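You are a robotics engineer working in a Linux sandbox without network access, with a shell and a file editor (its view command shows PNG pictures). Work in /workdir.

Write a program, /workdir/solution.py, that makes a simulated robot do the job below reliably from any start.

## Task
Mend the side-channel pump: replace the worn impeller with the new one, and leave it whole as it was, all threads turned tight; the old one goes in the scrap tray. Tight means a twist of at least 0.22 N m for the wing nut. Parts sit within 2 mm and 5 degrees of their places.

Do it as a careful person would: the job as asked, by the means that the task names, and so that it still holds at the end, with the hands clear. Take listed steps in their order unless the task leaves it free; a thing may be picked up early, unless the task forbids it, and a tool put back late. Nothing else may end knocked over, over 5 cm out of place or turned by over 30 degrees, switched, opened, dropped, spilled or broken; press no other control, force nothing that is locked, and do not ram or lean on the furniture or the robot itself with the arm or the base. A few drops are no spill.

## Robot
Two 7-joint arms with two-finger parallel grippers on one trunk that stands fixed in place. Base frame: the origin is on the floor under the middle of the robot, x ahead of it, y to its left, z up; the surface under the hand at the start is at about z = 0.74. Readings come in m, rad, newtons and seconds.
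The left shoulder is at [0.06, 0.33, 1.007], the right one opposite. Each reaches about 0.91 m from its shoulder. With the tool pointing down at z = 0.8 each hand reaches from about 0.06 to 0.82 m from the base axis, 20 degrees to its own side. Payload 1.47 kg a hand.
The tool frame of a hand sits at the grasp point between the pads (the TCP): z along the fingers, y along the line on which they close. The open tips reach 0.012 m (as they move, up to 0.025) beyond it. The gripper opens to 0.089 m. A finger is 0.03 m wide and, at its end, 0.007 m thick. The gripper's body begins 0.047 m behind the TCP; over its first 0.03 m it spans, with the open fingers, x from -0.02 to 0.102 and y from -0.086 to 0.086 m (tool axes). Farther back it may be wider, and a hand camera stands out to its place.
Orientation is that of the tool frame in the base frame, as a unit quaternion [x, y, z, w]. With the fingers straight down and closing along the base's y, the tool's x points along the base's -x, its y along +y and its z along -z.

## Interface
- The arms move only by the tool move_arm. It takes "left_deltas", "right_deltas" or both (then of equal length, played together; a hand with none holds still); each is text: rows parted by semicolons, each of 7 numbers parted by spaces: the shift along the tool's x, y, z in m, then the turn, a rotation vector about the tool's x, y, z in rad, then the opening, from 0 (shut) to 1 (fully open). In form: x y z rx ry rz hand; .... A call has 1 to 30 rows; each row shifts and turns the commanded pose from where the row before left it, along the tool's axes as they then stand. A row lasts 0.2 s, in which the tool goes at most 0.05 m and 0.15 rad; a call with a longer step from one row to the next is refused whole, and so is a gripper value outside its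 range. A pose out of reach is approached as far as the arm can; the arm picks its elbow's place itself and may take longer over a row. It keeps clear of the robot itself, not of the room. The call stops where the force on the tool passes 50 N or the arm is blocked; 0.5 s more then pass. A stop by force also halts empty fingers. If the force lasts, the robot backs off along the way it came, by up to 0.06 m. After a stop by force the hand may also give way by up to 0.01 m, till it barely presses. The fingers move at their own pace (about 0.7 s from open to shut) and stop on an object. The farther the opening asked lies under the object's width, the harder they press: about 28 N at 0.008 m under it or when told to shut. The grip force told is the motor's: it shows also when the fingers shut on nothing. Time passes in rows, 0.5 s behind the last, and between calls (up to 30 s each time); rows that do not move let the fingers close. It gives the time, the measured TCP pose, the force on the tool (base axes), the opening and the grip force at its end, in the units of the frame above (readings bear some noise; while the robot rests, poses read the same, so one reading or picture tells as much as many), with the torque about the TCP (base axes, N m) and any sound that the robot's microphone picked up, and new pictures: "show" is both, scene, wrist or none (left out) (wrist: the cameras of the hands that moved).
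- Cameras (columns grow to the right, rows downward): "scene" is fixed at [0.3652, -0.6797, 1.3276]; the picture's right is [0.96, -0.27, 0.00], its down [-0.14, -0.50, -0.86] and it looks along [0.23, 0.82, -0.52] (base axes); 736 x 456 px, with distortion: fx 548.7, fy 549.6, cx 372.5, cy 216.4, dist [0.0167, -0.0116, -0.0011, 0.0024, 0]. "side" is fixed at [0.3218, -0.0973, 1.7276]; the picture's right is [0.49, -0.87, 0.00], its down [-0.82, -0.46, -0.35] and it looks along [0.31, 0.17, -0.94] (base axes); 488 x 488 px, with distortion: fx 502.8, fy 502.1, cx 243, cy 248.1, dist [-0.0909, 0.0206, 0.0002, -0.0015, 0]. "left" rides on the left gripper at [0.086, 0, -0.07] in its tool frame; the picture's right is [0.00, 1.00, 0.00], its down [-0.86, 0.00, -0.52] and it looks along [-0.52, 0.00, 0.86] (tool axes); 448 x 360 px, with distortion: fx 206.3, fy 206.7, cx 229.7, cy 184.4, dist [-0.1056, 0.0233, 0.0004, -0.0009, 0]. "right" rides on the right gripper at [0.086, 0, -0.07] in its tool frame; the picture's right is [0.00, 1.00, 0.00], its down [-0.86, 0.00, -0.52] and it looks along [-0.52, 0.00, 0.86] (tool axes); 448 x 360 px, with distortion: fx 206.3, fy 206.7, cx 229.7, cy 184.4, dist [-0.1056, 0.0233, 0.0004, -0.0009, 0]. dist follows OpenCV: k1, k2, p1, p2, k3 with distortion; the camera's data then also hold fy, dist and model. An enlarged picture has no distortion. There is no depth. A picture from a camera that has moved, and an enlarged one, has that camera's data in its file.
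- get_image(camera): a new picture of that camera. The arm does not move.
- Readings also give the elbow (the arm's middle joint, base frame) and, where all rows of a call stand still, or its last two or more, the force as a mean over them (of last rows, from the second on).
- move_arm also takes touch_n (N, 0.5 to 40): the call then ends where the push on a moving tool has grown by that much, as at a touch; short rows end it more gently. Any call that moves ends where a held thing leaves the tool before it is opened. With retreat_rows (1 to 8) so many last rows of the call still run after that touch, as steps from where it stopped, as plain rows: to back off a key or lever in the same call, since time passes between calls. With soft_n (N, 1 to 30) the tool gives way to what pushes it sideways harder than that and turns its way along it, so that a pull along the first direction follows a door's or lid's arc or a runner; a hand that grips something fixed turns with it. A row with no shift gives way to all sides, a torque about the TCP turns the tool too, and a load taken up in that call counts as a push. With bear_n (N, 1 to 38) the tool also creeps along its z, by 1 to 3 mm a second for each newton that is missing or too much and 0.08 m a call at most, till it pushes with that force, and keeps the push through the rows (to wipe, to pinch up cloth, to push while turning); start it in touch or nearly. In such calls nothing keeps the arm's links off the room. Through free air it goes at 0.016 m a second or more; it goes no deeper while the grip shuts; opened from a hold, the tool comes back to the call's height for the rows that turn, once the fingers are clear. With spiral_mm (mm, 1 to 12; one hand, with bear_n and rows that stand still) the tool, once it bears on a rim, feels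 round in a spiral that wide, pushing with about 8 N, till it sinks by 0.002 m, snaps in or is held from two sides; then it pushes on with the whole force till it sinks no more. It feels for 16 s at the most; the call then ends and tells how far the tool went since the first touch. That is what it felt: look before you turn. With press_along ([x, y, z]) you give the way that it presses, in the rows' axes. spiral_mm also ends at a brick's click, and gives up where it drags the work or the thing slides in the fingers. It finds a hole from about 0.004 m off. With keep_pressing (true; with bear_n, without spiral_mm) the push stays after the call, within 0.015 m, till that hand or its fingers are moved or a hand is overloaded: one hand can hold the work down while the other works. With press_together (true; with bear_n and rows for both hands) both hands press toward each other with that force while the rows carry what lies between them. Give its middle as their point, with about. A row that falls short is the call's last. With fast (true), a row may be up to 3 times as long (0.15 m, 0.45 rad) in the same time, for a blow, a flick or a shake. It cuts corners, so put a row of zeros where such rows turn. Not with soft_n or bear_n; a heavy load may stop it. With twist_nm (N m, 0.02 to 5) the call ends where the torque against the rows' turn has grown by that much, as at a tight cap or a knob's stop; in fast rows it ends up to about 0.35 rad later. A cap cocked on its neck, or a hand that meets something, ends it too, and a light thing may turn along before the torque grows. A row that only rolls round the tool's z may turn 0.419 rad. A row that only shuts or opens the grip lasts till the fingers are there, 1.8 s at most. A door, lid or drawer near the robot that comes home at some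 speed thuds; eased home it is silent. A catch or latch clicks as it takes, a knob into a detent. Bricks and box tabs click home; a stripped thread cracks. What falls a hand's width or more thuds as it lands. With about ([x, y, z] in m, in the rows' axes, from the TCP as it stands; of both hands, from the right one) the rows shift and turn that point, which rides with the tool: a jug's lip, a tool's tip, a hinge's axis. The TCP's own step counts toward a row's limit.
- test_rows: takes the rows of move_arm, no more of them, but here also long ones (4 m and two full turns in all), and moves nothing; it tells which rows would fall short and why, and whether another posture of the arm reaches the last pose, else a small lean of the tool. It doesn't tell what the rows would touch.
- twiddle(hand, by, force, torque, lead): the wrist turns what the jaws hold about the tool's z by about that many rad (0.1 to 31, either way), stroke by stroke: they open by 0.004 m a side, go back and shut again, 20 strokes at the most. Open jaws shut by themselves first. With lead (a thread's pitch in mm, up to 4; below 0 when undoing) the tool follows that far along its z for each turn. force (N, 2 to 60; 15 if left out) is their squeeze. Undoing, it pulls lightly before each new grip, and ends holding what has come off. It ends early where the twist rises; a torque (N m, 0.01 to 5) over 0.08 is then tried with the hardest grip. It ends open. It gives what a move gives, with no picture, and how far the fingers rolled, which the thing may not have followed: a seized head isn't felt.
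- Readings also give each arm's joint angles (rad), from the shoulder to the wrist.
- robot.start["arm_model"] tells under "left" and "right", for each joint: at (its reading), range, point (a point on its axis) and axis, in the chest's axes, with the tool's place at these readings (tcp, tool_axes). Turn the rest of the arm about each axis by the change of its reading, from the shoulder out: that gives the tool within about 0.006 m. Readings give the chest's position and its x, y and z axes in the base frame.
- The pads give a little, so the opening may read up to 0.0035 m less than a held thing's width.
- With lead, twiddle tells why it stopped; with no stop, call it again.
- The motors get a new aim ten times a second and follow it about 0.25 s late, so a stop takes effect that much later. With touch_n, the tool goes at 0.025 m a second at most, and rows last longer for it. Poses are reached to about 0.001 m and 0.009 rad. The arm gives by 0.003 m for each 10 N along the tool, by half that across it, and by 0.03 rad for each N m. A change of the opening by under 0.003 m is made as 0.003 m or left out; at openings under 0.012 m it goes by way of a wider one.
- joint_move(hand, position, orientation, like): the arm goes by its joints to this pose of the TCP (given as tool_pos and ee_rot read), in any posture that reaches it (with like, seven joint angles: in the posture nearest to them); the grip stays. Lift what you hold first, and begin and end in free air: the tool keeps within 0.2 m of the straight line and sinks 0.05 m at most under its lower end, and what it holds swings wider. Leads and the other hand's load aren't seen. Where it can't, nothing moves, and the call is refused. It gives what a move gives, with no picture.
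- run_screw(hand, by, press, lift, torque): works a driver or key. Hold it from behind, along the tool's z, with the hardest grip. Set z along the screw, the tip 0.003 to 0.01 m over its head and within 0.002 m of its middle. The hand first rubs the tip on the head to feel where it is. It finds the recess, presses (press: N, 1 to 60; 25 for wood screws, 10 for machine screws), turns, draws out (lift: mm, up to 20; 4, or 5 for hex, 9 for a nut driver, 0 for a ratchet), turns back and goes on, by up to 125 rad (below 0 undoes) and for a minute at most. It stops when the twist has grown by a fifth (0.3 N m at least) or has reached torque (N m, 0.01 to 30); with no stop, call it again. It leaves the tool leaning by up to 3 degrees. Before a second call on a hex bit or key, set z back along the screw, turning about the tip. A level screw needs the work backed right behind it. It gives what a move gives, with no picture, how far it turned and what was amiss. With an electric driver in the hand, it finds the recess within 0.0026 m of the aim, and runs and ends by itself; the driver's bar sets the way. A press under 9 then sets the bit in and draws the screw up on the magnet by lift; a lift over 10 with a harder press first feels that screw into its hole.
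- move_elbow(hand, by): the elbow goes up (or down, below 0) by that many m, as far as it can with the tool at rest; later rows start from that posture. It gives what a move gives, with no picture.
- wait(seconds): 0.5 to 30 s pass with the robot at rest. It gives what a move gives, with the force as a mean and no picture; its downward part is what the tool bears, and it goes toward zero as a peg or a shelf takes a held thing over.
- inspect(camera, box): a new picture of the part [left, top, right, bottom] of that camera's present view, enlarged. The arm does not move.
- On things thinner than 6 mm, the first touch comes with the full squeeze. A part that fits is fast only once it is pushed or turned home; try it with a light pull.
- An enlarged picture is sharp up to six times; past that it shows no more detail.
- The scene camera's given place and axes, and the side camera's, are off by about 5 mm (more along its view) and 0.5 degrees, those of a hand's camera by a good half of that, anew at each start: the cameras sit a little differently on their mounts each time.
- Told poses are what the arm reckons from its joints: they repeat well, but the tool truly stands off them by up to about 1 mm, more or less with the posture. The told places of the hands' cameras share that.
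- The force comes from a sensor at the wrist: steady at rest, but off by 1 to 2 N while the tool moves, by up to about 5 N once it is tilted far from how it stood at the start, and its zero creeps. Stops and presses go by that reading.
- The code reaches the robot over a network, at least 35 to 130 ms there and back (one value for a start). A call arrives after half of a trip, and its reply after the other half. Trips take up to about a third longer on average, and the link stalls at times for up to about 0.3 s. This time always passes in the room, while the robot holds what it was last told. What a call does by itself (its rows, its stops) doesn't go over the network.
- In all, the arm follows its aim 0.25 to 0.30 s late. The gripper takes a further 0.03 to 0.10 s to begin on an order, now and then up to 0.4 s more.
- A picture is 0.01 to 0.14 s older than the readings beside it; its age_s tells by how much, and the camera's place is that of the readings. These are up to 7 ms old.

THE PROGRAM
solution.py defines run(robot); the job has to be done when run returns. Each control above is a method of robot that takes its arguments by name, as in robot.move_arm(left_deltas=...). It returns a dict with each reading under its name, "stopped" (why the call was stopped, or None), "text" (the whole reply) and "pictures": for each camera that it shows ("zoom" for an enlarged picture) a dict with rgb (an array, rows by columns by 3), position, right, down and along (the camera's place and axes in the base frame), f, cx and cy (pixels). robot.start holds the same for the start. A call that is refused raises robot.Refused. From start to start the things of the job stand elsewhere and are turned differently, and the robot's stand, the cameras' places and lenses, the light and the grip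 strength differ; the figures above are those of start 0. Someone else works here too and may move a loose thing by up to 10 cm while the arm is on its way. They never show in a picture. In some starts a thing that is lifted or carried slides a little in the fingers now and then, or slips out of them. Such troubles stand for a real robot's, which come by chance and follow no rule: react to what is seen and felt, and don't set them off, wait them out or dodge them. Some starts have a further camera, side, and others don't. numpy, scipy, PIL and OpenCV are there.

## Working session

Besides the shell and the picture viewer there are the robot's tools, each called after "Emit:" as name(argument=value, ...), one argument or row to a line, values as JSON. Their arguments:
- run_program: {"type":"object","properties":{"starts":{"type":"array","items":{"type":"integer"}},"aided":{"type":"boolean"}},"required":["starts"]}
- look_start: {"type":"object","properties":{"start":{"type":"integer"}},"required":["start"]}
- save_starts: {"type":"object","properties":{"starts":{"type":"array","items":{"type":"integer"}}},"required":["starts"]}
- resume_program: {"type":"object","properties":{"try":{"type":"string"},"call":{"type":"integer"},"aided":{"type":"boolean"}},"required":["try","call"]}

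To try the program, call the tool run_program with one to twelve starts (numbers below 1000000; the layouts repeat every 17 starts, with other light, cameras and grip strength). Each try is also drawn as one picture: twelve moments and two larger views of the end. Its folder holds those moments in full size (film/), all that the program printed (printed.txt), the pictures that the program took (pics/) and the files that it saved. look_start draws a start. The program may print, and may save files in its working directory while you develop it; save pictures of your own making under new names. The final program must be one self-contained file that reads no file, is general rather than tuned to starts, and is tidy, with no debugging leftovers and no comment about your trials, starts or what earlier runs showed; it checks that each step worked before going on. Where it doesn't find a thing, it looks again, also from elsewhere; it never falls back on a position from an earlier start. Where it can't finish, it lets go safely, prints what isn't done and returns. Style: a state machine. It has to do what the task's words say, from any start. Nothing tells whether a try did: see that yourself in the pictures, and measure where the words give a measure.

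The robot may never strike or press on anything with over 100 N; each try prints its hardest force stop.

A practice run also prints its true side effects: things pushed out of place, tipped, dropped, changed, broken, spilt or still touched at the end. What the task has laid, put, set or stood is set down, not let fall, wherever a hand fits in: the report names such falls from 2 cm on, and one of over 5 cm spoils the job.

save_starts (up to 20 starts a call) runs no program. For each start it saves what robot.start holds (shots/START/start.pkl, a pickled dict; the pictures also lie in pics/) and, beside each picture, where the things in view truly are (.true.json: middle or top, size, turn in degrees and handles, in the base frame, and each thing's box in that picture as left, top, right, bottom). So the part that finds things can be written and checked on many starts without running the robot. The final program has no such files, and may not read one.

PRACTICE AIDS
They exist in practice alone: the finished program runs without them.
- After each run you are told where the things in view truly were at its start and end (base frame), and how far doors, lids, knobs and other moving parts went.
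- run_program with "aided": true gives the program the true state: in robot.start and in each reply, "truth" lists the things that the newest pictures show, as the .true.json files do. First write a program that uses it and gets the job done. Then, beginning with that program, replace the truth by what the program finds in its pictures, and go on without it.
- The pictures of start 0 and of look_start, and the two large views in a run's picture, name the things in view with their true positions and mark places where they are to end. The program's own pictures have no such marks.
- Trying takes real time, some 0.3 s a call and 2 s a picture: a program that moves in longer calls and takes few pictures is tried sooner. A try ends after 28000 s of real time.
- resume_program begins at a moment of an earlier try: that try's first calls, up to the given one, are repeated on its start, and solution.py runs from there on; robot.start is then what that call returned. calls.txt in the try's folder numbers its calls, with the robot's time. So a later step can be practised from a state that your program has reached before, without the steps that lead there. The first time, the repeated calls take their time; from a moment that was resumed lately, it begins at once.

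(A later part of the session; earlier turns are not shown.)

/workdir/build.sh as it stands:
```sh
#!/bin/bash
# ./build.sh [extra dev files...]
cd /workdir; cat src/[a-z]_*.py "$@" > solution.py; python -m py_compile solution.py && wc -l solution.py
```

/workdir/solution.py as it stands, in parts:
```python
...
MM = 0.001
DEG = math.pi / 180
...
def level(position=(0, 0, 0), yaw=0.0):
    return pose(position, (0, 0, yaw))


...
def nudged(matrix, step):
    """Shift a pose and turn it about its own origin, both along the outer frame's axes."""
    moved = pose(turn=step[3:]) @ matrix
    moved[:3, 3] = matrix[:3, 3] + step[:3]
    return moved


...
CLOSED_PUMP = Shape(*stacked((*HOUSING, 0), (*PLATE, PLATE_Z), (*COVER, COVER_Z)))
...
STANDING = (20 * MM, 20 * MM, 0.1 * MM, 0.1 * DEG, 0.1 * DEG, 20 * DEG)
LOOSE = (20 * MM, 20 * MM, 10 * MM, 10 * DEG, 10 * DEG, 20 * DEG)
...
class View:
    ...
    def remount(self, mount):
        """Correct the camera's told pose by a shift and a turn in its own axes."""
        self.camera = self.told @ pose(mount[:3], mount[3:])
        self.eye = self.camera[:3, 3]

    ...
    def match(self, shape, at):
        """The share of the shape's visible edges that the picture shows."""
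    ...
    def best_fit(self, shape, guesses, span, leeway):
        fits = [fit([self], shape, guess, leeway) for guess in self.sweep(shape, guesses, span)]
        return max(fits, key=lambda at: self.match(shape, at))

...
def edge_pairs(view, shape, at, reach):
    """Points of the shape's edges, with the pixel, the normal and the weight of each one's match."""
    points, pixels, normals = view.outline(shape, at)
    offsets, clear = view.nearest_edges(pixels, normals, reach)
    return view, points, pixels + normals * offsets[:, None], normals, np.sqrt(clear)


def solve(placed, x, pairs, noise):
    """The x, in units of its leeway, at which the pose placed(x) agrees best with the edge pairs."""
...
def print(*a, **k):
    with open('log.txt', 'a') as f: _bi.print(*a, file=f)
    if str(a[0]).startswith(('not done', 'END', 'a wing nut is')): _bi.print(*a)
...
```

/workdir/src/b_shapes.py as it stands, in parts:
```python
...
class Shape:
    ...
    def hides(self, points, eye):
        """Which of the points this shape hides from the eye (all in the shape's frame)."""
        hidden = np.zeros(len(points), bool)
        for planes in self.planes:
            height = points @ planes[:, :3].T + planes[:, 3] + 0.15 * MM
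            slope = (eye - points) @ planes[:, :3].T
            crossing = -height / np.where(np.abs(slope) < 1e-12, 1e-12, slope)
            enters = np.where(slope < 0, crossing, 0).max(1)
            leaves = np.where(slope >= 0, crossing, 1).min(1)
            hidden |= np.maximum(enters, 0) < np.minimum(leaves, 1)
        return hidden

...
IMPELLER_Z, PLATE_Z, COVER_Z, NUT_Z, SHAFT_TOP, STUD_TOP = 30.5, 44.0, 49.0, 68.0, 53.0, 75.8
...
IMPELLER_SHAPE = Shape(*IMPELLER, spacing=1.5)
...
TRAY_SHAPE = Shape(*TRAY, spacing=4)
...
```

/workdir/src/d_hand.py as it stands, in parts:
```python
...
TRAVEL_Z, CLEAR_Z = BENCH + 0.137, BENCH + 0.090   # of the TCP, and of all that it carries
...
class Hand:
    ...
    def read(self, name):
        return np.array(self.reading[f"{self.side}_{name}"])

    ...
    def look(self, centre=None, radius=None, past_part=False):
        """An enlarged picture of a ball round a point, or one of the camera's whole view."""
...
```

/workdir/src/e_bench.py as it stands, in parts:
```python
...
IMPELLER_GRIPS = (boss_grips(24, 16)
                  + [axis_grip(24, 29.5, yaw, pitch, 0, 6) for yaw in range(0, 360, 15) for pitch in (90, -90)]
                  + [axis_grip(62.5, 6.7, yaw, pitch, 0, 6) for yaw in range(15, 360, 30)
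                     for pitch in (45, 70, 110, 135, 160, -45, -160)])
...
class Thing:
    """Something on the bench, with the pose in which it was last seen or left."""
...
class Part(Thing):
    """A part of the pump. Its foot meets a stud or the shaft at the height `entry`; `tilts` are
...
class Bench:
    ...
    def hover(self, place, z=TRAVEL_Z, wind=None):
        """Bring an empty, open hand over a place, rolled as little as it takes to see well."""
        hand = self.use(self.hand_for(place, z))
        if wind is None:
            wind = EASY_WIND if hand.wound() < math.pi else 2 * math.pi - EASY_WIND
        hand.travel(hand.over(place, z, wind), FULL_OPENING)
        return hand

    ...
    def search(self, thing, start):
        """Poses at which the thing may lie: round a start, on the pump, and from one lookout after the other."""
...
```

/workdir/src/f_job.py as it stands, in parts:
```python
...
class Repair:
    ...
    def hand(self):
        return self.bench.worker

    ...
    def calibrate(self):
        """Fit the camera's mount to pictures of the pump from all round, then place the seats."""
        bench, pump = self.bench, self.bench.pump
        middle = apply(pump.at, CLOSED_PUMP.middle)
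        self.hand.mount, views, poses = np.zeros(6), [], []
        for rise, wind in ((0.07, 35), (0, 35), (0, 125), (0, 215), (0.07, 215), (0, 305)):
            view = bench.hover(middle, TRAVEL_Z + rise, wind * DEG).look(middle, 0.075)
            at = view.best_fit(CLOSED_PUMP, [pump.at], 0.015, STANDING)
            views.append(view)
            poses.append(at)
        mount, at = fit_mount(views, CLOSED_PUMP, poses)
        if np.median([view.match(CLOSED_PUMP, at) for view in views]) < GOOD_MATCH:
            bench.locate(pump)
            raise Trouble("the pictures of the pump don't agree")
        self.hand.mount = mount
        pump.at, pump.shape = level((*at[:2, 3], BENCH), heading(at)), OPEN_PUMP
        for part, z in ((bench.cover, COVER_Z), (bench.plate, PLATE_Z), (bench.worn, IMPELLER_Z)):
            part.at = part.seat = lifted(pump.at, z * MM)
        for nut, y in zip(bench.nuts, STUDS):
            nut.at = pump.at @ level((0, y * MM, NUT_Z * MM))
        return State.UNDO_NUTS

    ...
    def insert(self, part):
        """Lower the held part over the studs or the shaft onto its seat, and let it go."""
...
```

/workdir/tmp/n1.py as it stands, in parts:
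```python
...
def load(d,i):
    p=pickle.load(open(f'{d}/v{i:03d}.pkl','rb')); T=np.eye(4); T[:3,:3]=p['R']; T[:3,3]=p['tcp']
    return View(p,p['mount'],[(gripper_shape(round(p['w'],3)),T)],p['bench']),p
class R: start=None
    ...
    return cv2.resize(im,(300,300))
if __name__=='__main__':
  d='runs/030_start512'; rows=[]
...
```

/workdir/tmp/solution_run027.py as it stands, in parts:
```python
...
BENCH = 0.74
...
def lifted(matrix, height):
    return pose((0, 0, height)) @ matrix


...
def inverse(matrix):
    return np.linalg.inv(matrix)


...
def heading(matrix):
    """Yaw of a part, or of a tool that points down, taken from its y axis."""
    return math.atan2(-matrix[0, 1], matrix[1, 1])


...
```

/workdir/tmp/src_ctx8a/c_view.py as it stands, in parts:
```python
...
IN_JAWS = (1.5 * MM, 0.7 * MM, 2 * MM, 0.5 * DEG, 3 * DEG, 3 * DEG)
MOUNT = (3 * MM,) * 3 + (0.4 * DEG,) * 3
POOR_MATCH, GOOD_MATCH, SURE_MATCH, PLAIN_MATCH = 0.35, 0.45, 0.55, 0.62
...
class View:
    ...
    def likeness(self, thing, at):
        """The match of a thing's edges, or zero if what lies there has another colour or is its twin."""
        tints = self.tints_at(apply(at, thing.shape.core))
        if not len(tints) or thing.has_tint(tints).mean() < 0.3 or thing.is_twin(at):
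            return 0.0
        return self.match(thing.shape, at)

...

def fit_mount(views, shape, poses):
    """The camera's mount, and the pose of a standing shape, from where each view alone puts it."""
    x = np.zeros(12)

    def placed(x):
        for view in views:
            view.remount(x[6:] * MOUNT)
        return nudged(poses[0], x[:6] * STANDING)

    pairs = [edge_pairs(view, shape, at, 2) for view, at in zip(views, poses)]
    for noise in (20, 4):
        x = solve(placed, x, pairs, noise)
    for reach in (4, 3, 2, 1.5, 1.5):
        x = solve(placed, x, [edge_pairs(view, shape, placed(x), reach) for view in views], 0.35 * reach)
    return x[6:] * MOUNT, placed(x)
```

Emit:
run_program(
  starts=[513,514,515,516,517,518,519,520,521,522,523,524],
  aided=true,
)

```text
start 513: the program ran to its end; ended at 992 s after 524 calls; force stops 0; side effects: none; picture: runs/031_start513/film.png
truly, at the start (base frame, m): new impeller middle [0.446, -0.013, 0.754], turned 156.0 degrees; port plate middle [0.62, 0.15, 0.793], turned -90.0 degrees; pump cover middle [0.62, 0.15, 0.808], turned -90.0 degrees; wing nut middle [0.62, 0.212, 0.818], turned -90.0 degrees; wing nut middle [0.62, 0.088, 0.818], turned -90.0 degrees; worn impeller middle [0.62, 0.15, 0.784], turned -90.0 degrees; scrap tray top [0.64, -0.2, 0.744], turned 90.0 degrees
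truly, at the end (base frame, m): new impeller middle [0.62, 0.15, 0.784], turned 150.0 degrees; port plate middle [0.62, 0.149, 0.793], turned -90.0 degrees; pump cover middle [0.621, 0.15, 0.808], turned -90.0 degrees; wing nut middle [0.62, 0.212, 0.818], turned 144.0 degrees; wing nut middle [0.62, 0.088, 0.818], turned -37.0 degrees; worn impeller middle [0.638, -0.199, 0.758], turned -131.0 degrees; scrap tray top [0.64, -0.2, 0.744], turned 90.0 degrees; scrap tray middle [0.64, -0.2, 0.757], turned -90.0 degrees; leaflet middle [0.845, 0.164, 0.873], turned -91.0 degrees; carton of drain cocks middle [0.975, -0.47, 0.77], turned -95.0 degrees
a wing nut is tight at 0.64 N m
a wing nut is tight at 0.48 N m
END 524 992.3 real 1769

start 514: the program ran to its end; ended at 613 s after 302 calls; force stops 0; side effects: none; picture: runs/031_start514/film.png
truly, at the start (base frame, m): new impeller middle [0.639, 0.12, 0.754], turned -59.0 degrees; port plate middle [0.72, 0.25, 0.793], turned -90.0 degrees; pump cover middle [0.72, 0.25, 0.808], turned -90.0 degrees; wing nut middle [0.72, 0.312, 0.818], turned -90.0 degrees; wing nut middle [0.72, 0.188, 0.818], turned -90.0 degrees; worn impeller middle [0.72, 0.25, 0.784], turned -90.0 degrees; scrap tray top [0.74, -0.1, 0.744], turned 90.0 degrees; scrap tray middle [0.74, -0.1, 0.757], turned -90.0 degrees
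truly, at the end (base frame, m): new impeller middle [0.639, 0.12, 0.754], turned -59.0 degrees; port plate middle [0.72, 0.25, 0.793], turned -90.0 degrees; pump cover middle [0.573, 0.236, 0.765], turned -75.0 degrees; wing nut middle [0.6, 0.329, 0.75], turned -116.0 degrees; wing nut middle [0.491, 0.29, 0.75], turned -80.0 degrees; worn impeller middle [0.72, 0.25, 0.784], turned -90.0 degrees; scrap tray top [0.74, -0.1, 0.744], turned 90.0 degrees
not done: take the cover off; take the port plate off; put the worn impeller in the scrap tray; put the new impeller on the shaft; put the port plate back; put the cover back; screw the wing nuts on; tighten the wing nuts
END 302 612.7 real 1124

start 515: the program crashed; ended at 2295 s after 624 calls; force stops 0; side effects: ch impeller on the floor; picture: runs/031_start515/film.png
truly, at the start (base frame, m): new impeller middle [0.647, -0.033, 0.754], turned -164.0 degrees; port plate middle [0.62, 0.15, 0.793], turned -90.0 degrees; pump cover middle [0.62, 0.15, 0.808], turned -90.0 degrees; wing nut middle [0.62, 0.212, 0.818], turned -90.0 degrees; wing nut middle [0.62, 0.088, 0.818], turned -90.0 degrees; worn impeller middle [0.62, 0.15, 0.784], turned -90.0 degrees; scrap tray top [0.64, -0.2, 0.744], turned 90.0 degrees
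truly, at the end (base frame, m): new impeller middle [1.0, 0.785, 0.018], turned -146.0 degrees; port plate middle [0.603, 0.325, 0.749], turned -70.0 degrees; pump cover middle [0.451, 0.03, 0.759], turned -103.0 degrees; wing nut middle [0.495, 0.241, 0.75], turned -98.0 degrees; wing nut middle [0.48, 0.149, 0.75], turned -99.0 degrees; worn impeller middle [0.652, -0.192, 0.758], turned -142.0 degrees; scrap tray top [0.64, -0.2, 0.744], turned 90.0 degrees; leaflet middle [0.831, 0.05, 0.873], turned -95.0 degrees; scrap tray middle [0.64, -0.2, 0.757], turned -90.0 degrees; carton of drain cocks middle [0.975, -0.47, 0.77], turned -95.0 degrees
dev time cap

start 516: the program ran to its end; ended at 1190 s after 563 calls; force stops 0; side effects: none; picture: runs/031_start516/film.png
truly, at the start (base frame, m): new impeller middle [0.628, -0.02, 0.754], turned 73.0 degrees; port plate middle [0.67, 0.15, 0.793], turned -90.0 degrees; pump cover middle [0.67, 0.15, 0.808], turned -90.0 degrees; wing nut middle [0.67, 0.212, 0.818], turned -90.0 degrees; wing nut middle [0.67, 0.088, 0.818], turned -90.0 degrees; worn impeller middle [0.67, 0.15, 0.784], turned -90.0 degrees; scrap tray top [0.69, -0.2, 0.744], turned 90.0 degrees; scrap tray middle [0.69, -0.2, 0.757], turned -90.0 degrees
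truly, at the end (base frame, m): new impeller middle [0.67, 0.15, 0.784], turned 91.0 degrees; port plate middle [0.67, 0.15, 0.793], turned -90.0 degrees; pump cover middle [0.671, 0.15, 0.808], turned -90.0 degrees; wing nut middle [0.67, 0.212, 0.818], turned 162.0 degrees; wing nut middle [0.67, 0.088, 0.818], turned 145.0 degrees; worn impeller middle [0.69, -0.198, 0.758], turned -131.0 degrees; scrap tray top [0.69, -0.2, 0.744], turned 90.0 degrees; leaflet middle [0.849, 0.26, 0.873], turned -90.0 degrees; scrap tray middle [0.69, -0.2, 0.757], turned -90.0 degrees
a wing nut is tight at 0.63 N m
a wing nut is tight at 0.49 N m
END 563 1189.9 real 2200

start 517: the program ran to its end; ended at 968 s after 521 calls; force stops 0; side effects: none; picture: runs/031_start517/film.png
truly, at the start (base frame, m): new impeller middle [0.675, -0.002, 0.754], turned 115.0 degrees; port plate middle [0.62, 0.15, 0.793], turned -90.0 degrees; pump cover middle [0.62, 0.15, 0.808], turned -90.0 degrees; wing nut middle [0.62, 0.212, 0.818], turned -90.0 degrees; wing nut middle [0.62, 0.088, 0.818], turned -90.0 degrees; worn impeller middle [0.62, 0.15, 0.784], turned -90.0 degrees; scrap tray top [0.64, -0.2, 0.744], turned 90.0 degrees; scrap tray middle [0.64, -0.2, 0.757], turned -90.0 degrees
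truly, at the end (base frame, m): new impeller middle [0.62, 0.151, 0.784], turned 90.0 degrees; port plate middle [0.621, 0.15, 0.793], turned -90.0 degrees; pump cover middle [0.62, 0.15, 0.808], turned -90.0 degrees; wing nut middle [0.62, 0.212, 0.818], turned -19.0 degrees; wing nut middle [0.62, 0.088, 0.818], turned -39.0 degrees; worn impeller middle [0.639, -0.201, 0.758], turned -142.0 degrees; scrap tray top [0.64, -0.2, 0.744], turned 90.0 degrees; scrap tray middle [0.64, -0.2, 0.757], turned -90.0 degrees; carton of drain cocks middle [0.975, -0.47, 0.77], turned -95.0 degrees
a wing nut is tight at 0.47 N m
a wing nut is tight at 0.45 N m
END 521 967.7 real 1695

start 518: the program ran to its end; ended at 386 s after 372 calls; force stops 0; side effects: none; picture: runs/031_start518/film.png
truly, at the start (base frame, m): new impeller middle [0.569, -0.047, 0.754], turned 81.0 degrees; port plate middle [0.62, 0.15, 0.793], turned -90.0 degrees; pump cover middle [0.62, 0.15, 0.808], turned -90.0 degrees; wing nut middle [0.62, 0.212, 0.818], turned -90.0 degrees; wing nut middle [0.62, 0.088, 0.818], turned -90.0 degrees; worn impeller middle [0.62, 0.15, 0.784], turned -90.0 degrees; scrap tray top [0.64, -0.2, 0.744], turned 90.0 degrees; scrap tray middle [0.64, -0.2, 0.757], turned -90.0 degrees
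truly, at the end (base frame, m): new impeller middle [0.569, -0.047, 0.754], turned 81.0 degrees; port plate middle [0.62, 0.15, 0.793], turned -90.0 degrees; pump cover middle [0.62, 0.15, 0.808], turned -90.0 degrees; wing nut middle [0.62, 0.212, 0.818], turned -90.0 degrees; wing nut middle [0.62, 0.088, 0.818], turned -90.0 degrees; worn impeller middle [0.62, 0.15, 0.784], turned -90.0 degrees; scrap tray top [0.64, -0.2, 0.744], turned 90.0 degrees; scrap tray middle [0.64, -0.2, 0.757], turned -90.0 degrees; carton of drain cocks middle [0.975, -0.47, 0.77], turned -95.0 degrees
not done: measure the pump and the hand's camera; take the wing nuts off; take the cover off; take the port plate off; put the worn impeller in the scrap tray; put the new impeller on the shaft; put the port plate back; put the cover back; screw the wing nuts on; tighten the wing nuts
END 372 385.9 real 642

start 519: the program ran to its end; ended at 835 s after 481 calls; force stops 0; side effects: none; picture: runs/031_start519/film.png
truly, at the start (base frame, m): new impeller middle [0.691, -0.038, 0.754], turned 90.0 degrees; port plate middle [0.62, 0.1, 0.793], turned -90.0 degrees; pump cover middle [0.62, 0.1, 0.808], turned -90.0 degrees; wing nut middle [0.62, 0.162, 0.818], turned -90.0 degrees; wing nut middle [0.62, 0.038, 0.818], turned -90.0 degrees; worn impeller middle [0.62, 0.1, 0.784], turned -90.0 degrees; scrap tray top [0.64, -0.25, 0.744], turned 90.0 degrees
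truly, at the end (base frame, m): new impeller middle [0.62, 0.1, 0.784], turned 91.0 degrees; port plate middle [0.62, 0.1, 0.793], turned -90.0 degrees; pump cover middle [0.62, 0.1, 0.808], turned -90.0 degrees; wing nut middle [0.62, 0.162, 0.818], turned 146.0 degrees; wing nut middle [0.62, 0.038, 0.818], turned -45.0 degrees; worn impeller middle [0.639, -0.247, 0.758], turned -128.0 degrees; scrap tray top [0.64, -0.25, 0.744], turned 90.0 degrees; scrap tray middle [0.64, -0.25, 0.757], turned -90.0 degrees; carton of drain cocks middle [0.975, -0.52, 0.77], turned -95.0 degrees
a wing nut is tight at 0.62 N m
a wing nut is tight at 0.48 N m
END 481 835.3 real 1489

start 520: the program ran to its end; ended at 1464 s after 607 calls; force stops 0; side effects: none; picture: runs/031_start520/film.png
truly, at the start (base frame, m): new impeller middle [0.603, -0.005, 0.754], turned -163.0 degrees; port plate middle [0.62, 0.15, 0.793], turned -90.0 degrees; pump cover middle [0.62, 0.15, 0.808], turned -90.0 degrees; wing nut middle [0.62, 0.212, 0.818], turned -90.0 degrees; wing nut middle [0.62, 0.088, 0.818], turned -90.0 degrees; worn impeller middle [0.62, 0.15, 0.784], turned -90.0 degrees; scrap tray top [0.64, -0.2, 0.744], turned 90.0 degrees; scrap tray middle [0.64, -0.2, 0.757], turned -90.0 degrees
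truly, at the end (base frame, m): new impeller middle [0.62, 0.151, 0.784], turned -150.0 degrees; port plate middle [0.62, 0.151, 0.793], turned -90.0 degrees; pump cover middle [0.62, 0.15, 0.808], turned -90.0 degrees; wing nut middle [0.62, 0.212, 0.818], turned -21.0 degrees; wing nut middle [0.62, 0.088, 0.818], turned -39.0 degrees; worn impeller middle [0.64, -0.202, 0.758], turned -159.0 degrees; scrap tray top [0.64, -0.2, 0.744], turned 90.0 degrees; scrap tray middle [0.64, -0.2, 0.757], turned -90.0 degrees; carton of drain cocks middle [0.975, -0.47, 0.77], turned -95.0 degrees
a wing nut is tight at 0.53 N m
a wing nut is tight at 0.56 N m
END 607 1464.2 real 2701

start 521: the program ran to its end; ended at 673 s after 385 calls; force stops 0; side effects: none; picture: runs/031_start521/film.png
truly, at the start (base frame, m): new impeller middle [0.619, 0.237, 0.754], turned -33.0 degrees; port plate middle [0.67, 0.1, 0.793], turned -90.0 degrees; pump cover middle [0.67, 0.1, 0.808], turned -90.0 degrees; wing nut middle [0.67, 0.162, 0.818], turned -90.0 degrees; wing nut middle [0.67, 0.038, 0.818], turned -90.0 degrees; worn impeller middle [0.67, 0.1, 0.784], turned -90.0 degrees; scrap tray top [0.69, -0.25, 0.744], turned 90.0 degrees
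truly, at the end (base frame, m): new impeller middle [0.67, 0.101, 0.784], turned -89.0 degrees; port plate middle [0.67, 0.1, 0.793], turned -90.0 degrees; pump cover middle [0.67, 0.1, 0.808], turned -90.0 degrees; wing nut middle [0.67, 0.162, 0.818], turned 151.0 degrees; wing nut middle [0.67, 0.038, 0.818], turned -64.0 degrees; worn impeller middle [0.688, -0.249, 0.758], turned -129.0 degrees; scrap tray top [0.69, -0.25, 0.744], turned 90.0 degrees; scrap tray middle [0.69, -0.25, 0.757], turned -90.0 degrees
a wing nut is tight at 0.43 N m
a wing nut is tight at 0.51 N m
END 385 673.1 real 1274

start 522: the program ran to its end; ended at 808 s after 464 calls; force stops 0; side effects: none; picture: runs/031_start522/film.png
truly, at the start (base frame, m): new impeller middle [0.648, 0.023, 0.754], turned -74.0 degrees; port plate middle [0.62, 0.15, 0.793], turned -90.0 degrees; pump cover middle [0.62, 0.15, 0.808], turned -90.0 degrees; wing nut middle [0.62, 0.212, 0.818], turned -90.0 degrees; wing nut middle [0.62, 0.088, 0.818], turned -90.0 degrees; worn impeller middle [0.62, 0.15, 0.784], turned -90.0 degrees; scrap tray top [0.64, -0.2, 0.744], turned 90.0 degrees; scrap tray middle [0.64, -0.2, 0.757], turned -90.0 degrees
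truly, at the end (base frame, m): new impeller middle [0.62, 0.15, 0.784], turned -91.0 degrees; port plate middle [0.62, 0.15, 0.793], turned -90.0 degrees; pump cover middle [0.621, 0.15, 0.808], turned -90.0 degrees; wing nut middle [0.62, 0.212, 0.818], turned -20.0 degrees; wing nut middle [0.62, 0.088, 0.818], turned -37.0 degrees; worn impeller middle [0.64, -0.203, 0.758], turned -130.0 degrees; scrap tray top [0.64, -0.2, 0.744], turned 90.0 degrees; leaflet middle [0.832, 0.26, 0.873], turned -88.0 degrees; scrap tray middle [0.64, -0.2, 0.757], turned -90.0 degrees; carton of drain cocks middle [0.975, -0.47, 0.77], turned -95.0 degrees
a wing nut is tight at 0.47 N m
a wing nut is tight at 0.47 N m
END 464 808.2 real 1508

start 523: the program ran to its end; ended at 1125 s after 620 calls; force stops 0; side effects: none; picture: runs/031_start523/film.png
truly, at the start (base frame, m): new impeller middle [0.504, 0.106, 0.754], turned 136.0 degrees; port plate middle [0.62, 0.25, 0.793], turned -90.0 degrees; pump cover middle [0.62, 0.25, 0.808], turned -90.0 degrees; wing nut middle [0.62, 0.312, 0.818], turned -90.0 degrees; wing nut middle [0.62, 0.188, 0.818], turned -90.0 degrees; worn impeller middle [0.62, 0.25, 0.784], turned -90.0 degrees; scrap tray top [0.64, -0.1, 0.744], turned 90.0 degrees; scrap tray middle [0.64, -0.1, 0.757], turned -90.0 degrees
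truly, at the end (base frame, m): new impeller middle [0.62, 0.25, 0.784], turned 151.0 degrees; port plate middle [0.62, 0.25, 0.793], turned -90.0 degrees; pump cover middle [0.62, 0.251, 0.808], turned -90.0 degrees; wing nut middle [0.62, 0.188, 0.818], turned 138.0 degrees; wing nut middle [0.62, 0.312, 0.818], turned 168.0 degrees; worn impeller middle [0.639, -0.1, 0.758], turned -134.0 degrees; scrap tray top [0.64, -0.1, 0.744], turned 90.0 degrees; leaflet middle [0.849, 0.275, 0.873], turned -103.0 degrees; scrap tray middle [0.64, -0.1, 0.757], turned -90.0 degrees
a wing nut is tight at 0.51 N m
a wing nut is tight at 0.47 N m
END 620 1125.4 real 2037

start 524: the program ran to its end; ended at 1271 s after 593 calls; force stops 0; side effects: none; picture: runs/031_start524/film.png
truly, at the start (base frame, m): new impeller middle [0.609, 0.062, 0.754], turned -98.0 degrees; port plate middle [0.72, 0.2, 0.793], turned -90.0 degrees; pump cover middle [0.72, 0.2, 0.808], turned -90.0 degrees; wing nut middle [0.72, 0.262, 0.818], turned -90.0 degrees; wing nut middle [0.72, 0.138, 0.818], turned -90.0 degrees; worn impeller middle [0.72, 0.2, 0.784], turned -90.0 degrees; scrap tray top [0.74, -0.15, 0.744], turned 90.0 degrees
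truly, at the end (base frame, m): new impeller middle [0.72, 0.2, 0.784], turned -88.0 degrees; port plate middle [0.72, 0.2, 0.793], turned -90.0 degrees; pump cover middle [0.719, 0.201, 0.808], turned -90.0 degrees; wing nut middle [0.72, 0.262, 0.818], turned -18.0 degrees; wing nut middle [0.72, 0.138, 0.818], turned 151.0 degrees; worn impeller middle [0.738, -0.15, 0.758], turned -55.0 degrees; scrap tray top [0.74, -0.15, 0.744], turned 90.0 degrees; leaflet middle [0.943, 0.313, 0.873], turned -97.0 degrees; scrap tray middle [0.74, -0.15, 0.757], turned -90.0 degrees
a wing nut is tight at 0.48 N m
a wing nut is tight at 0.46 N m
END 593 1271.3 real 2351
```

```bash
cd /workdir; ./build.sh; grep -E "match v|recog|SIGHT|trouble" runs/031_start518/log.txt | cut -c1-120 | head -24; echo; for f in runs/03[01]_*/log.txt runs/026_*/log.txt; do grep "match v.* CLOSED_PUMP" $f | head -6 | awk '{print $NF}' | sort -n | sed -n '3,4p' | awk '{s+=$1} END {printf "%.2f ", s/2}'; done; cat > tmp/n4.py <<'E'
import sys; sys.path.insert(0,'/workdir/tmp')
from n1 import *
d='runs/031_start518'
ims=[cv2.resize(load(d,i)[0].rgb,(420,338)) for i in (8,9,10,11,12,13)]
cv2.imwrite('tmp/n4.png',np.vstack([np.hstack(ims[:3]),np.hstack(ims[3:])])[...,::-1])
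E
python tmp/n4.py
```

```text
1688 solution.py
     recog v2 pump [622.  152.7 740. ] y0.3 t0.0 = 0.46 (m 0.46)
     recog v3 new impeller [578.7 -43.2 725.1] y111.3 t0.2 = 0.77 (m 0.77)
     recog v4 scrap tray [ 642.5 -183.7  740. ] y0.5 t0.0 = 0.56 (m 0.56)
     recog v7 pump [626.9 155.  727.5] y0.6 t0.7 = 0.68 (m 0.68)
   SIGHT pump True [621.1 152.5 740. ] y0.4 t0.0 mid [616.8 152.5 783.5] low 740.0 [([0.62, 0.15, 0.808], -90.0, 0)]
     match v9 CLOSED_PUMP [621.2 151.4 740. ] y0.2 t0.1 = 0.37
     match v10 CLOSED_PUMP [621.2 151.4 740. ] y0.2 t0.1 = 0.35
     match v11 CLOSED_PUMP [621.2 151.4 740. ] y0.2 t0.1 = 0.31
     match v12 CLOSED_PUMP [621.2 151.4 740. ] y0.2 t0.1 = 0.32
     match v13 CLOSED_PUMP [621.2 151.4 740. ] y0.2 t0.1 = 0.40
     match v14 CLOSED_PUMP [621.2 151.4 740. ] y0.2 t0.1 = 0.24
     recog v15 pump [626.6 146.6 726.8] y0.2 t0.4 = 0.69 (m 0.69)
   SIGHT pump True [622.3 149.7 740. ] y0.3 t0.0 mid [618.  149.7 783.5] low 740.0 [([0.62, 0.15, 0.808], -90.0, 0)]
trouble: the pictures of the pump don't agree
     match v17 CLOSED_PUMP [621.5 151.  740. ] y0.5 t0.1 = 0.43
     match v18 CLOSED_PUMP [621.5 151.  740. ] y0.5 t0.1 = 0.37
     match v19 CLOSED_PUMP [621.5 151.  740. ] y0.5 t0.1 = 0.31
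     match v20 CLOSED_PUMP [621.5 151.  740. ] y0.5 t0.1 = 0.31
     match v21 CLOSED_PUMP [621.5 151.  740. ] y0.5 t0.1 = 0.38
     match v22 CLOSED_PUMP [621.5 151.  740. ] y0.5 t0.1 = 0.27
     recog v23 pump [626.7 146.6 726.7] y0.3 t0.3 = 0.68 (m 0.68)
   SIGHT pump True [622.4 149.6 740. ] y0.3 t0.0 mid [618.1 149.6 783.5] low 740.0 [([0.62, 0.15, 0.808], -90.0, 0)]
trouble: the pictures of the pump don't agree
     match v25 CLOSED_PUMP [621.3 151.3 740. ] y0.1 t0.0 = 0.40

0.67 0.69 0.66 0.62 0.64 0.66 0.70 0.69 0.65 0.66 0.69 0.68 0.65 0.67 0.62 0.60 0.67 0.33 0.69 0.65 0.67 0.64 0.70 0.68 0.67 0.71 0.67 0.68 0.71 0.62 0.69 0.62 0.68 0.66 0.68 0.70 
```

View /workdir/tmp/n4.png

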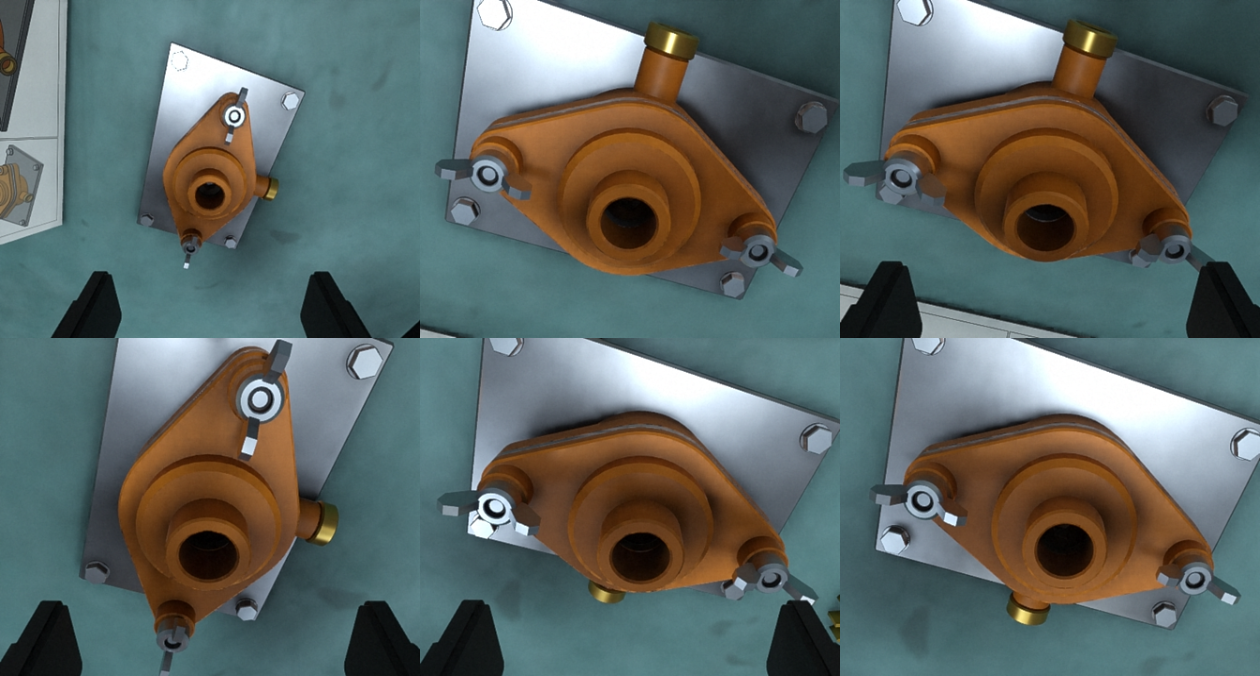

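```bash
cd /workdir; cat > tmp/n5.py <<'E'
import sys,re,glob,time; sys.path.insert(0,'/workdir/tmp')
from n1 import *
import solution as S
from multiprocessing import Pool
def ids(f):
    out=[]; on=False; pump=None
    for l in open(f):
        m=re.match(r'   SIGHT pump True \[(.*?)\] y(\S+)',l)
        if m and not on: pump=level(np.array(m[1].split(),float)/1e3,float(m[2])*DEG)
        if l.startswith('== calibrate'): on=True
        m=re.match(r'   view (\d+) #\d+ \w+ calibrate',l)
        if on and m: out.append(int(m[1]))
        if len(out)==6: return out,pump
def work(f):
    d=f[:-8]; vs,pump=ids(f); res=d[5:].replace('_start','/')
    for name,lee,mo in (('old',STANDING,S.MOUNT),('new',LOOSE,(3*MM,3*MM,6*MM)+(0.4*DEG,)*3)):
        views=[load(d,i)[0] for i in vs]; keep=S.MOUNT; S.MOUNT=mo
        poses=[v.best_fit(CLOSED_PUMP,[pump],0.015,lee) for v in views]
        mount,at=fit_mount(views,CLOSED_PUMP,poses,pump); S.MOUNT=keep
        res+=f" | {(mount[:3]*1e3).round(1)} {(mount[3:]/DEG).round(2)} {(at[:2,3]*1e3).round(1)} {np.median([v.match(CLOSED_PUMP,at) for v in views]):.2f}"
    return res
def fit_mount(views, shape, poses, near):
    x = np.zeros(12)
    def placed(x):
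        for view in views: view.remount(x[6:] * S.MOUNT)
        return nudged(near, x[:6] * STANDING)
    pairs = [edge_pairs(view, shape, at, 2) for view, at in zip(views, poses)]
    for noise in (20, 4): x = solve(placed, x, pairs, noise)
    for reach in (4, 3, 2, 1.5, 1.5):
        x = solve(placed, x, [edge_pairs(view, shape, placed(x), reach) for view in views], 0.35 * reach)
    return x[6:] * S.MOUNT, placed(x)
if __name__=='__main__':
    np.set_printoptions(suppress=True); cv2.setNumThreads(1)
    fs=sorted(glob.glob('runs/03[01]_*/log.txt')+glob.glob('runs/026_*/log.txt'))
    with Pool(8) as p: print('\n'.join(re.sub(r' +',' ',r) for r in p.map(work,fs)))
E
OMP_NUM_THREADS=1 timeout 560 python tmp/n5.py > tmp/n5.txt; grep 518 tmp/n5.txt; grep -v 518 tmp/n5.txt | head -14; echo; cut -d'|' -f3 tmp/n5.txt | tr -d '[]' | awk '{for(i=1;i<=6;i++){s[i]+=$i;q[i]+=$i*$i}; n++} END{for(i=1;i<=6;i++) printf "%.2f+-%.2f ", s[i]/n, sqrt(q[i]/n-(s[i]/n)^2); print ""}'; cut -d'|' -f3 tmp/n5.txt | tr -d '[]' | awk '{printf "%s ", $3}'
```

```text
031/518 | [-0.8 -1.6 -4.6] [0.1 0.14 0.1 ] [621.2 151.1] 0.35 | [ -0.3 0.2 -14.8] [-0.1 -0.29 -0.09] [621.2 150.7] 0.68
026/301 | [-0.5 -0.2 -3.8] [ 0.16 -0.13 -0.21] [619.5 149.3] 0.66 | [-0.5 -0.2 -3.8] [ 0.16 -0.13 -0.2 ] [619.5 149.3] 0.66
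026/302 | [-0.4 2.8 3.2] [0.08 0.09 0.1 ] [620.1 250.4] 0.71 | [-0.4 2.8 3.2] [0.08 0.09 0.1 ] [620. 250.4] 0.71
026/303 | [1.4 0.1 1. ] [-0.13 0. 0.04] [720.3 199.4] 0.67 | [1.4 0.1 1.1] [-0.13 0.01 0.03] [720.3 199.4] 0.66
026/304 | [ 3. 0.6 -0.2] [-0.09 0.29 -0.04] [620.1 149.8] 0.68 | [ 3. 0.6 -0.2] [-0.09 0.29 -0.04] [620.1 149.8] 0.68
026/305 | [ 0.6 -2.6 -9.3] [-0.41 -0.1 -0.18] [619.6 50.8] 0.71 | [ 0.6 -2.6 -9.6] [-0.43 -0.09 -0.21] [619.5 50.7] 0.72
026/306 | [-0.5 -0.5 -1. ] [-0.24 0.24 0.14] [619.4 147.9] 0.62 | [-0.6 -0.5 -1.1] [-0.24 0.24 0.15] [619.4 147.9] 0.62
026/307 | [-0.9 0.2 -3.8] [0.01 0.05 0.07] [669.8 48.4] 0.69 | [-0.8 0.2 -3.9] [0.02 0.05 0.09] [669.8 48.4] 0.69
026/308 | [ 1.1 -0.7 -3.8] [0.14 0.22 0.04] [619.7 149.2] 0.62 | [ 1.1 -0.7 -3.8] [0.13 0.22 0.05] [619.7 149.2] 0.63
026/309 | [-0.1 0.3 -2.4] [-0.42 0.23 0.05] [619.7 150.9] 0.68 | [-0.1 0.3 -2.4] [-0.42 0.24 0.05] [619.7 150.9] 0.67
026/310 | [-0.1 -0.2 -0.5] [-0.24 0.03 -0.02] [720.8 250.7] 0.65 | [-0.1 -0.2 -0.5] [-0.24 0.03 -0.02] [720.8 250.7] 0.65
026/311 | [-0.8 -0.2 3.1] [-0.39 0.03 -0.31] [619.3 150.8] 0.67 | [-0.8 -0.2 3.1] [-0.39 0.03 -0.31] [619.3 150.8] 0.68
026/312 | [-1.6 -0.5 4.9] [ 0.29 -0.07 0.15] [668.8 150.1] 0.70 | [-1.6 -0.5 4.9] [ 0.29 -0.07 0.15] [668.8 150.2] 0.70
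030/501 | [-0.9 -0.5 -1.7] [-0.05 -0.09 0.12] [620.5 149.4] 0.67 | [-0.9 -0.5 -1.7] [-0.05 -0.1 0.13] [620.5 149.4] 0.67
030/502 | [-1.3 -0.1 -2.2] [ 0.07 0.19 -0.14] [619.6 100.4] 0.70 | [-1.3 -0.1 -2.2] [ 0.06 0.18 -0.14] [619.6 100.4] 0.70

-0.04+-1.48 0.19+-1.57 -1.53+-3.86 -0.07+-0.17 0.04+-0.16 -0.02+-0.13 
-3.8 3.2 1.1 -0.2 -9.6 -1.1 -3.9 -3.8 -2.4 -0.5 3.1 4.9 -1.7 -2.2 -2.8 0.4 -1.9 0.8 -0.7 -3.7 -0.9 5.8 -4.4 1.4 -6.3 -0.8 -6.5 -3.6 3.6 -14.8 -0.5 1.5 -0.8 0.6 -3.3 -1.4 
```

```bash
cd /workdir; python - <<'E'
def sub(p, old, new):
    s=open(p).read(); assert s.count(old)==1, (p, old, s.count(old)); open(p,'w').write(s.replace(old,new))
sub('src/c_view.py', "MOUNT = (3 * MM,) * 3 + (0.4 * DEG,) * 3", "MOUNT = (3 * MM, 3 * MM, 6 * MM, 0.4 * DEG, 0.4 * DEG, 0.4 * DEG)")
sub('src/c_view.py', '''def fit_mount(views, shape, poses):
    """The camera's mount, and the pose of a standing shape, from where each view alone puts it."""
''', '''def fit_mount(views, shape, near):
    """The camera's mount, and the pose of a shape that stands near a guess, from several views of it."""
''')
sub('src/c_view.py', "return nudged(poses[0], x[:6] * STANDING)", "return nudged(near, x[:6] * STANDING)")
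sub('src/c_view.py', "pairs = [edge_pairs(view, shape, at, 2) for view, at in zip(views, poses)]", "pairs = [edge_pairs(view, shape, view.best_fit(shape, [near], 0.015, LOOSE), 2) for view in views]")
sub('src/f_job.py', '''        self.hand.mount, views, poses = np.zeros(6), [], []
        for rise, wind in ((0.07, 35), (0, 35), (0, 125), (0, 215), (0.07, 215), (0, 305)):
            view = bench.hover(middle, TRAVEL_Z + rise, wind * DEG).look(middle, 0.075)
            at = view.best_fit(CLOSED_PUMP, [pump.at], 0.015, STANDING)
            views.append(view)
            poses.append(at)
        mount, at = fit_mount(views, CLOSED_PUMP, poses)
''', '''        views = [bench.hover(middle, TRAVEL_Z + rise, wind * DEG).look(middle, 0.075)
                 for rise, wind in ((0.07, 35), (0, 35), (0, 125), (0, 215), (0.07, 215), (0, 305))]
        mount, at = fit_mount(views, CLOSED_PUMP, pump.at)
''')
E
./build.sh; cat > tmp/n6.py <<'E'
import sys,re,glob,time; sys.path.insert(0,'/workdir/tmp')
from n1 import *
from multiprocessing import Pool
orange=((0.80, -0.92), (0.25, 0.40))
pump=Thing("pump", CLOSED_PUMP, 360, *orange); tray=Thing("scrap tray", TRAY_SHAPE, 180, (1.30, -0.07), (0.50, 0.25))
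worn=Part("worn impeller", IMPELLER_SHAPE, 60, (0.46, -0.18), (0.20, 0.22), grips=[], entry=SHAFT_TOP, tilts=(), most_pitch=72)
E_=(-20,-15,-10,-5,0,5,10,15,20)
def work(f):
    d=f[:-8]; L=open(f).read(); out={}
    m0=np.array(re.search(r'MOUNT \[(.*?)\]',L)[1].split(),float)/1e3
    def P(m): return level((*np.array(m[2].split(),float)[:2]/1e3,BENCH),float(m[3])*DEG)
    # survey: pump by spots (STANDING) and by sight (LOOSE)
    ms=list(re.finditer(r'recog v(\d+) pump \[(.*?)\] y(\S+) t\S+ = (0.[4-9])',L))
    for key,m,lee,span in (('pump spots',ms[0],STANDING,0.04),('pump sight',ms[-1],LOOSE,0.02)):
        v=load(d,int(m[1]))[0]; r=[]
        for e in E_:
            v.remount(m0+(0,0,e*MM,0,0,0)); at=v.best_fit(CLOSED_PUMP,[level(P(m)[:3,3],k*6*DEG+heading(P(m))) for k in (-1,0,1)],span,lee); r.append(v.likeness(pump,at))
        out[key]=r
    m=list(re.finditer(r'recog v(\d+) scrap tray \[(.*?)\] y(\S+)',L))[-1]; v=load(d,int(m[1]))[0]
    at=v.best_fit(TRAY_SHAPE,[P(m)],0.02,LOOSE); s=at[:3,3]-v.eye; dz=(at[2,3]-BENCH)/-v.camera[2,2]; mr=np.array([0,0,dz,0,0,0]); T=level(at[:3,3]+s*(BENCH-at[2,3])/s[2],heading(at))
    out['right err']=[dz*1e3]
    lay=int(re.findall(r'view (\d+) #\d+ right lay_in_tray',L)[-1]); vl,p=load(d,lay)
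    tool=np.eye(4); tool[:3,:3]=p['R']; tool[:3,3]=p['tcp']; vl.screens.append((IMPELLER_SHAPE,tool@inverse(IMPELLER_GRIPS[0].tool)))
    mw=list(re.finditer(r'recog v(\d+) worn impeller \[(.*?)\] y(\S+)',L))[-1]; vw=load(d,int(mw[1]))[0]
    for key,view,th,near,lee in (('tray sight',v,tray,T,LOOSE),('tray lay',vl,tray,T,STANDING),('tray lay loose',vl,tray,T,LOOSE),('worn sight',vw,worn,lifted(P(mw),0.004),LOOSE)):
        r=[]
        for e in E_:
            view.remount(mr+(0,0,e*MM,0,0,0)); at=view.best_fit(th.shape,[level(near[:3,3],k*6*DEG+heading(near)) for k in (-1,0,1)],0.03,lee); r.append(view.likeness(th,at))
        out[key]=r
    return out
if __name__=='__main__':
    np.set_printoptions(suppress=True,precision=2,linewidth=200); cv2.setNumThreads(1)
    fs=sorted(glob.glob('runs/030_*/log.txt')+glob.glob('runs/026_*/log.txt'))
    with Pool(8) as p: R=p.map(work,fs)
    print(E_); print(np.array([r['right err'][0] for r in R]).round(0))
    for k in R[0]:
        if k!='right err': a=np.array([r[k] for r in R]); print(k.ljust(15),'med',np.median(a,0),'min',a.min(0))
E
OMP_NUM_THREADS=1 timeout 570 python tmp/n6.py
```

```text
1684 solution.py
(-20, -15, -10, -5, 0, 5, 10, 15, 20)
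[ -1.   1.  -2. -10.  -4.  -1.  -5.  -1.  -2.  -1.  -5.   1.  -3.  -1.  -2.  -5.   2.   2.  -8.  -4.  -0.  -0.   2.  -8.]
pump spots      med [0.   0.   0.45 0.58 0.65 0.59 0.5  0.44 0.41] min [0.   0.   0.   0.   0.59 0.55 0.47 0.41 0.36]
pump sight      med [0.   0.   0.63 0.68 0.69 0.68 0.68 0.68 0.68] min [0.   0.   0.   0.   0.62 0.62 0.62 0.62 0.55]
tray sight      med [0.   0.   0.   0.81 0.81 0.81 0.82 0.64 0.53] min [0.   0.   0.   0.   0.74 0.69 0.76 0.   0.  ]
tray lay        med [0.   0.   0.   0.74 0.78 0.67 0.63 0.56 0.54] min [0.   0.   0.   0.   0.7  0.55 0.52 0.43 0.43]
tray lay loose  med [0.   0.   0.   0.78 0.79 0.8  0.79 0.79 0.76] min [0.   0.   0.   0.   0.72 0.72 0.67 0.71 0.52]
worn sight      med [0.   0.   0.   0.64 0.64 0.64 0.65 0.64 0.64] min [0.   0.   0.   0.   0.56 0.56 0.56 0.56 0.56]
```

```bash
cd /workdir; python - <<'E'
def sub(p, old, new):
    s=open(p).read(); assert s.count(old)==1, (p, old, s.count(old)); open(p,'w').write(s.replace(old,new))
sub('src/b_shapes.py', "hidden |= np.maximum(enters, 0) < np.minimum(leaves, 1)", "hidden |= (np.maximum(enters, 0) < leaves) & (leaves < 1)")
sub('src/b_shapes.py', '"""Which of the points this shape hides from the eye (all in the shape\'s frame)."""', '"""Which of the points a solid that lies before the eye hides from it (all in the shape\'s frame)."""')
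E
./build.sh; OMP_NUM_THREADS=1 timeout 570 python tmp/n6.py; python - <<'E'
import sys,glob; sys.path.insert(0,'/workdir/tmp')
from n1 import *
np.set_printoptions(suppress=True,precision=1)
for d in ['runs/031_start518','runs/026_start305','runs/026_start312','runs/030_start501','runs/030_start510']:
    v,p=load(d,1); T=np.eye(4); T[:3,:3]=p['R']; T[:3,3]=p['tcp']; print(d,(inverse(T)@v.told)[:3,3]*1e3, round(p['f'],1))
E
```

```text
1684 solution.py
(-20, -15, -10, -5, 0, 5, 10, 15, 20)
[ -1.   1.  -2. -10.  -4.  -1.  -5.  -1.  -2.  -1.  -5.   1.  -3.  -1.  -2.  -5.   2.   2.  -8.  -4.  -0.  -0.   2.  -8.]
pump spots      med [0.41 0.43 0.48 0.58 0.65 0.59 0.5  0.44 0.41] min [0.36 0.4  0.44 0.52 0.59 0.55 0.47 0.41 0.36]
pump sight      med [0.58 0.67 0.68 0.68 0.69 0.68 0.68 0.68 0.68] min [0.49 0.52 0.62 0.62 0.62 0.62 0.62 0.62 0.55]
tray sight      med [0.56 0.58 0.72 0.81 0.81 0.81 0.82 0.64 0.53] min [0.44 0.51 0.54 0.68 0.74 0.69 0.76 0.   0.  ]
tray lay        med [0.69 0.68 0.73 0.75 0.78 0.67 0.63 0.56 0.54] min [0.61 0.53 0.67 0.68 0.7  0.55 0.52 0.43 0.43]
tray lay loose  med [0.72 0.74 0.77 0.78 0.79 0.8  0.79 0.79 0.76] min [0.67 0.65 0.71 0.73 0.72 0.72 0.67 0.71 0.52]
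worn sight      med [0.65 0.65 0.64 0.64 0.64 0.64 0.65 0.64 0.64] min [0.56 0.56 0.56 0.56 0.56 0.56 0.56 0.56 0.56]
runs/031_start518 [ 82.1  -0.2 -64.2] 180.9
runs/026_start305 [ 85.9   0.1 -68.4] 180.9
runs/026_start312 [ 86.8  -0.1 -69.9] 180.9
runs/030_start501 [ 85.2  -0.5 -69.8] 180.9
runs/030_start510 [ 85.7  -0.1 -69.9] 180.9
```

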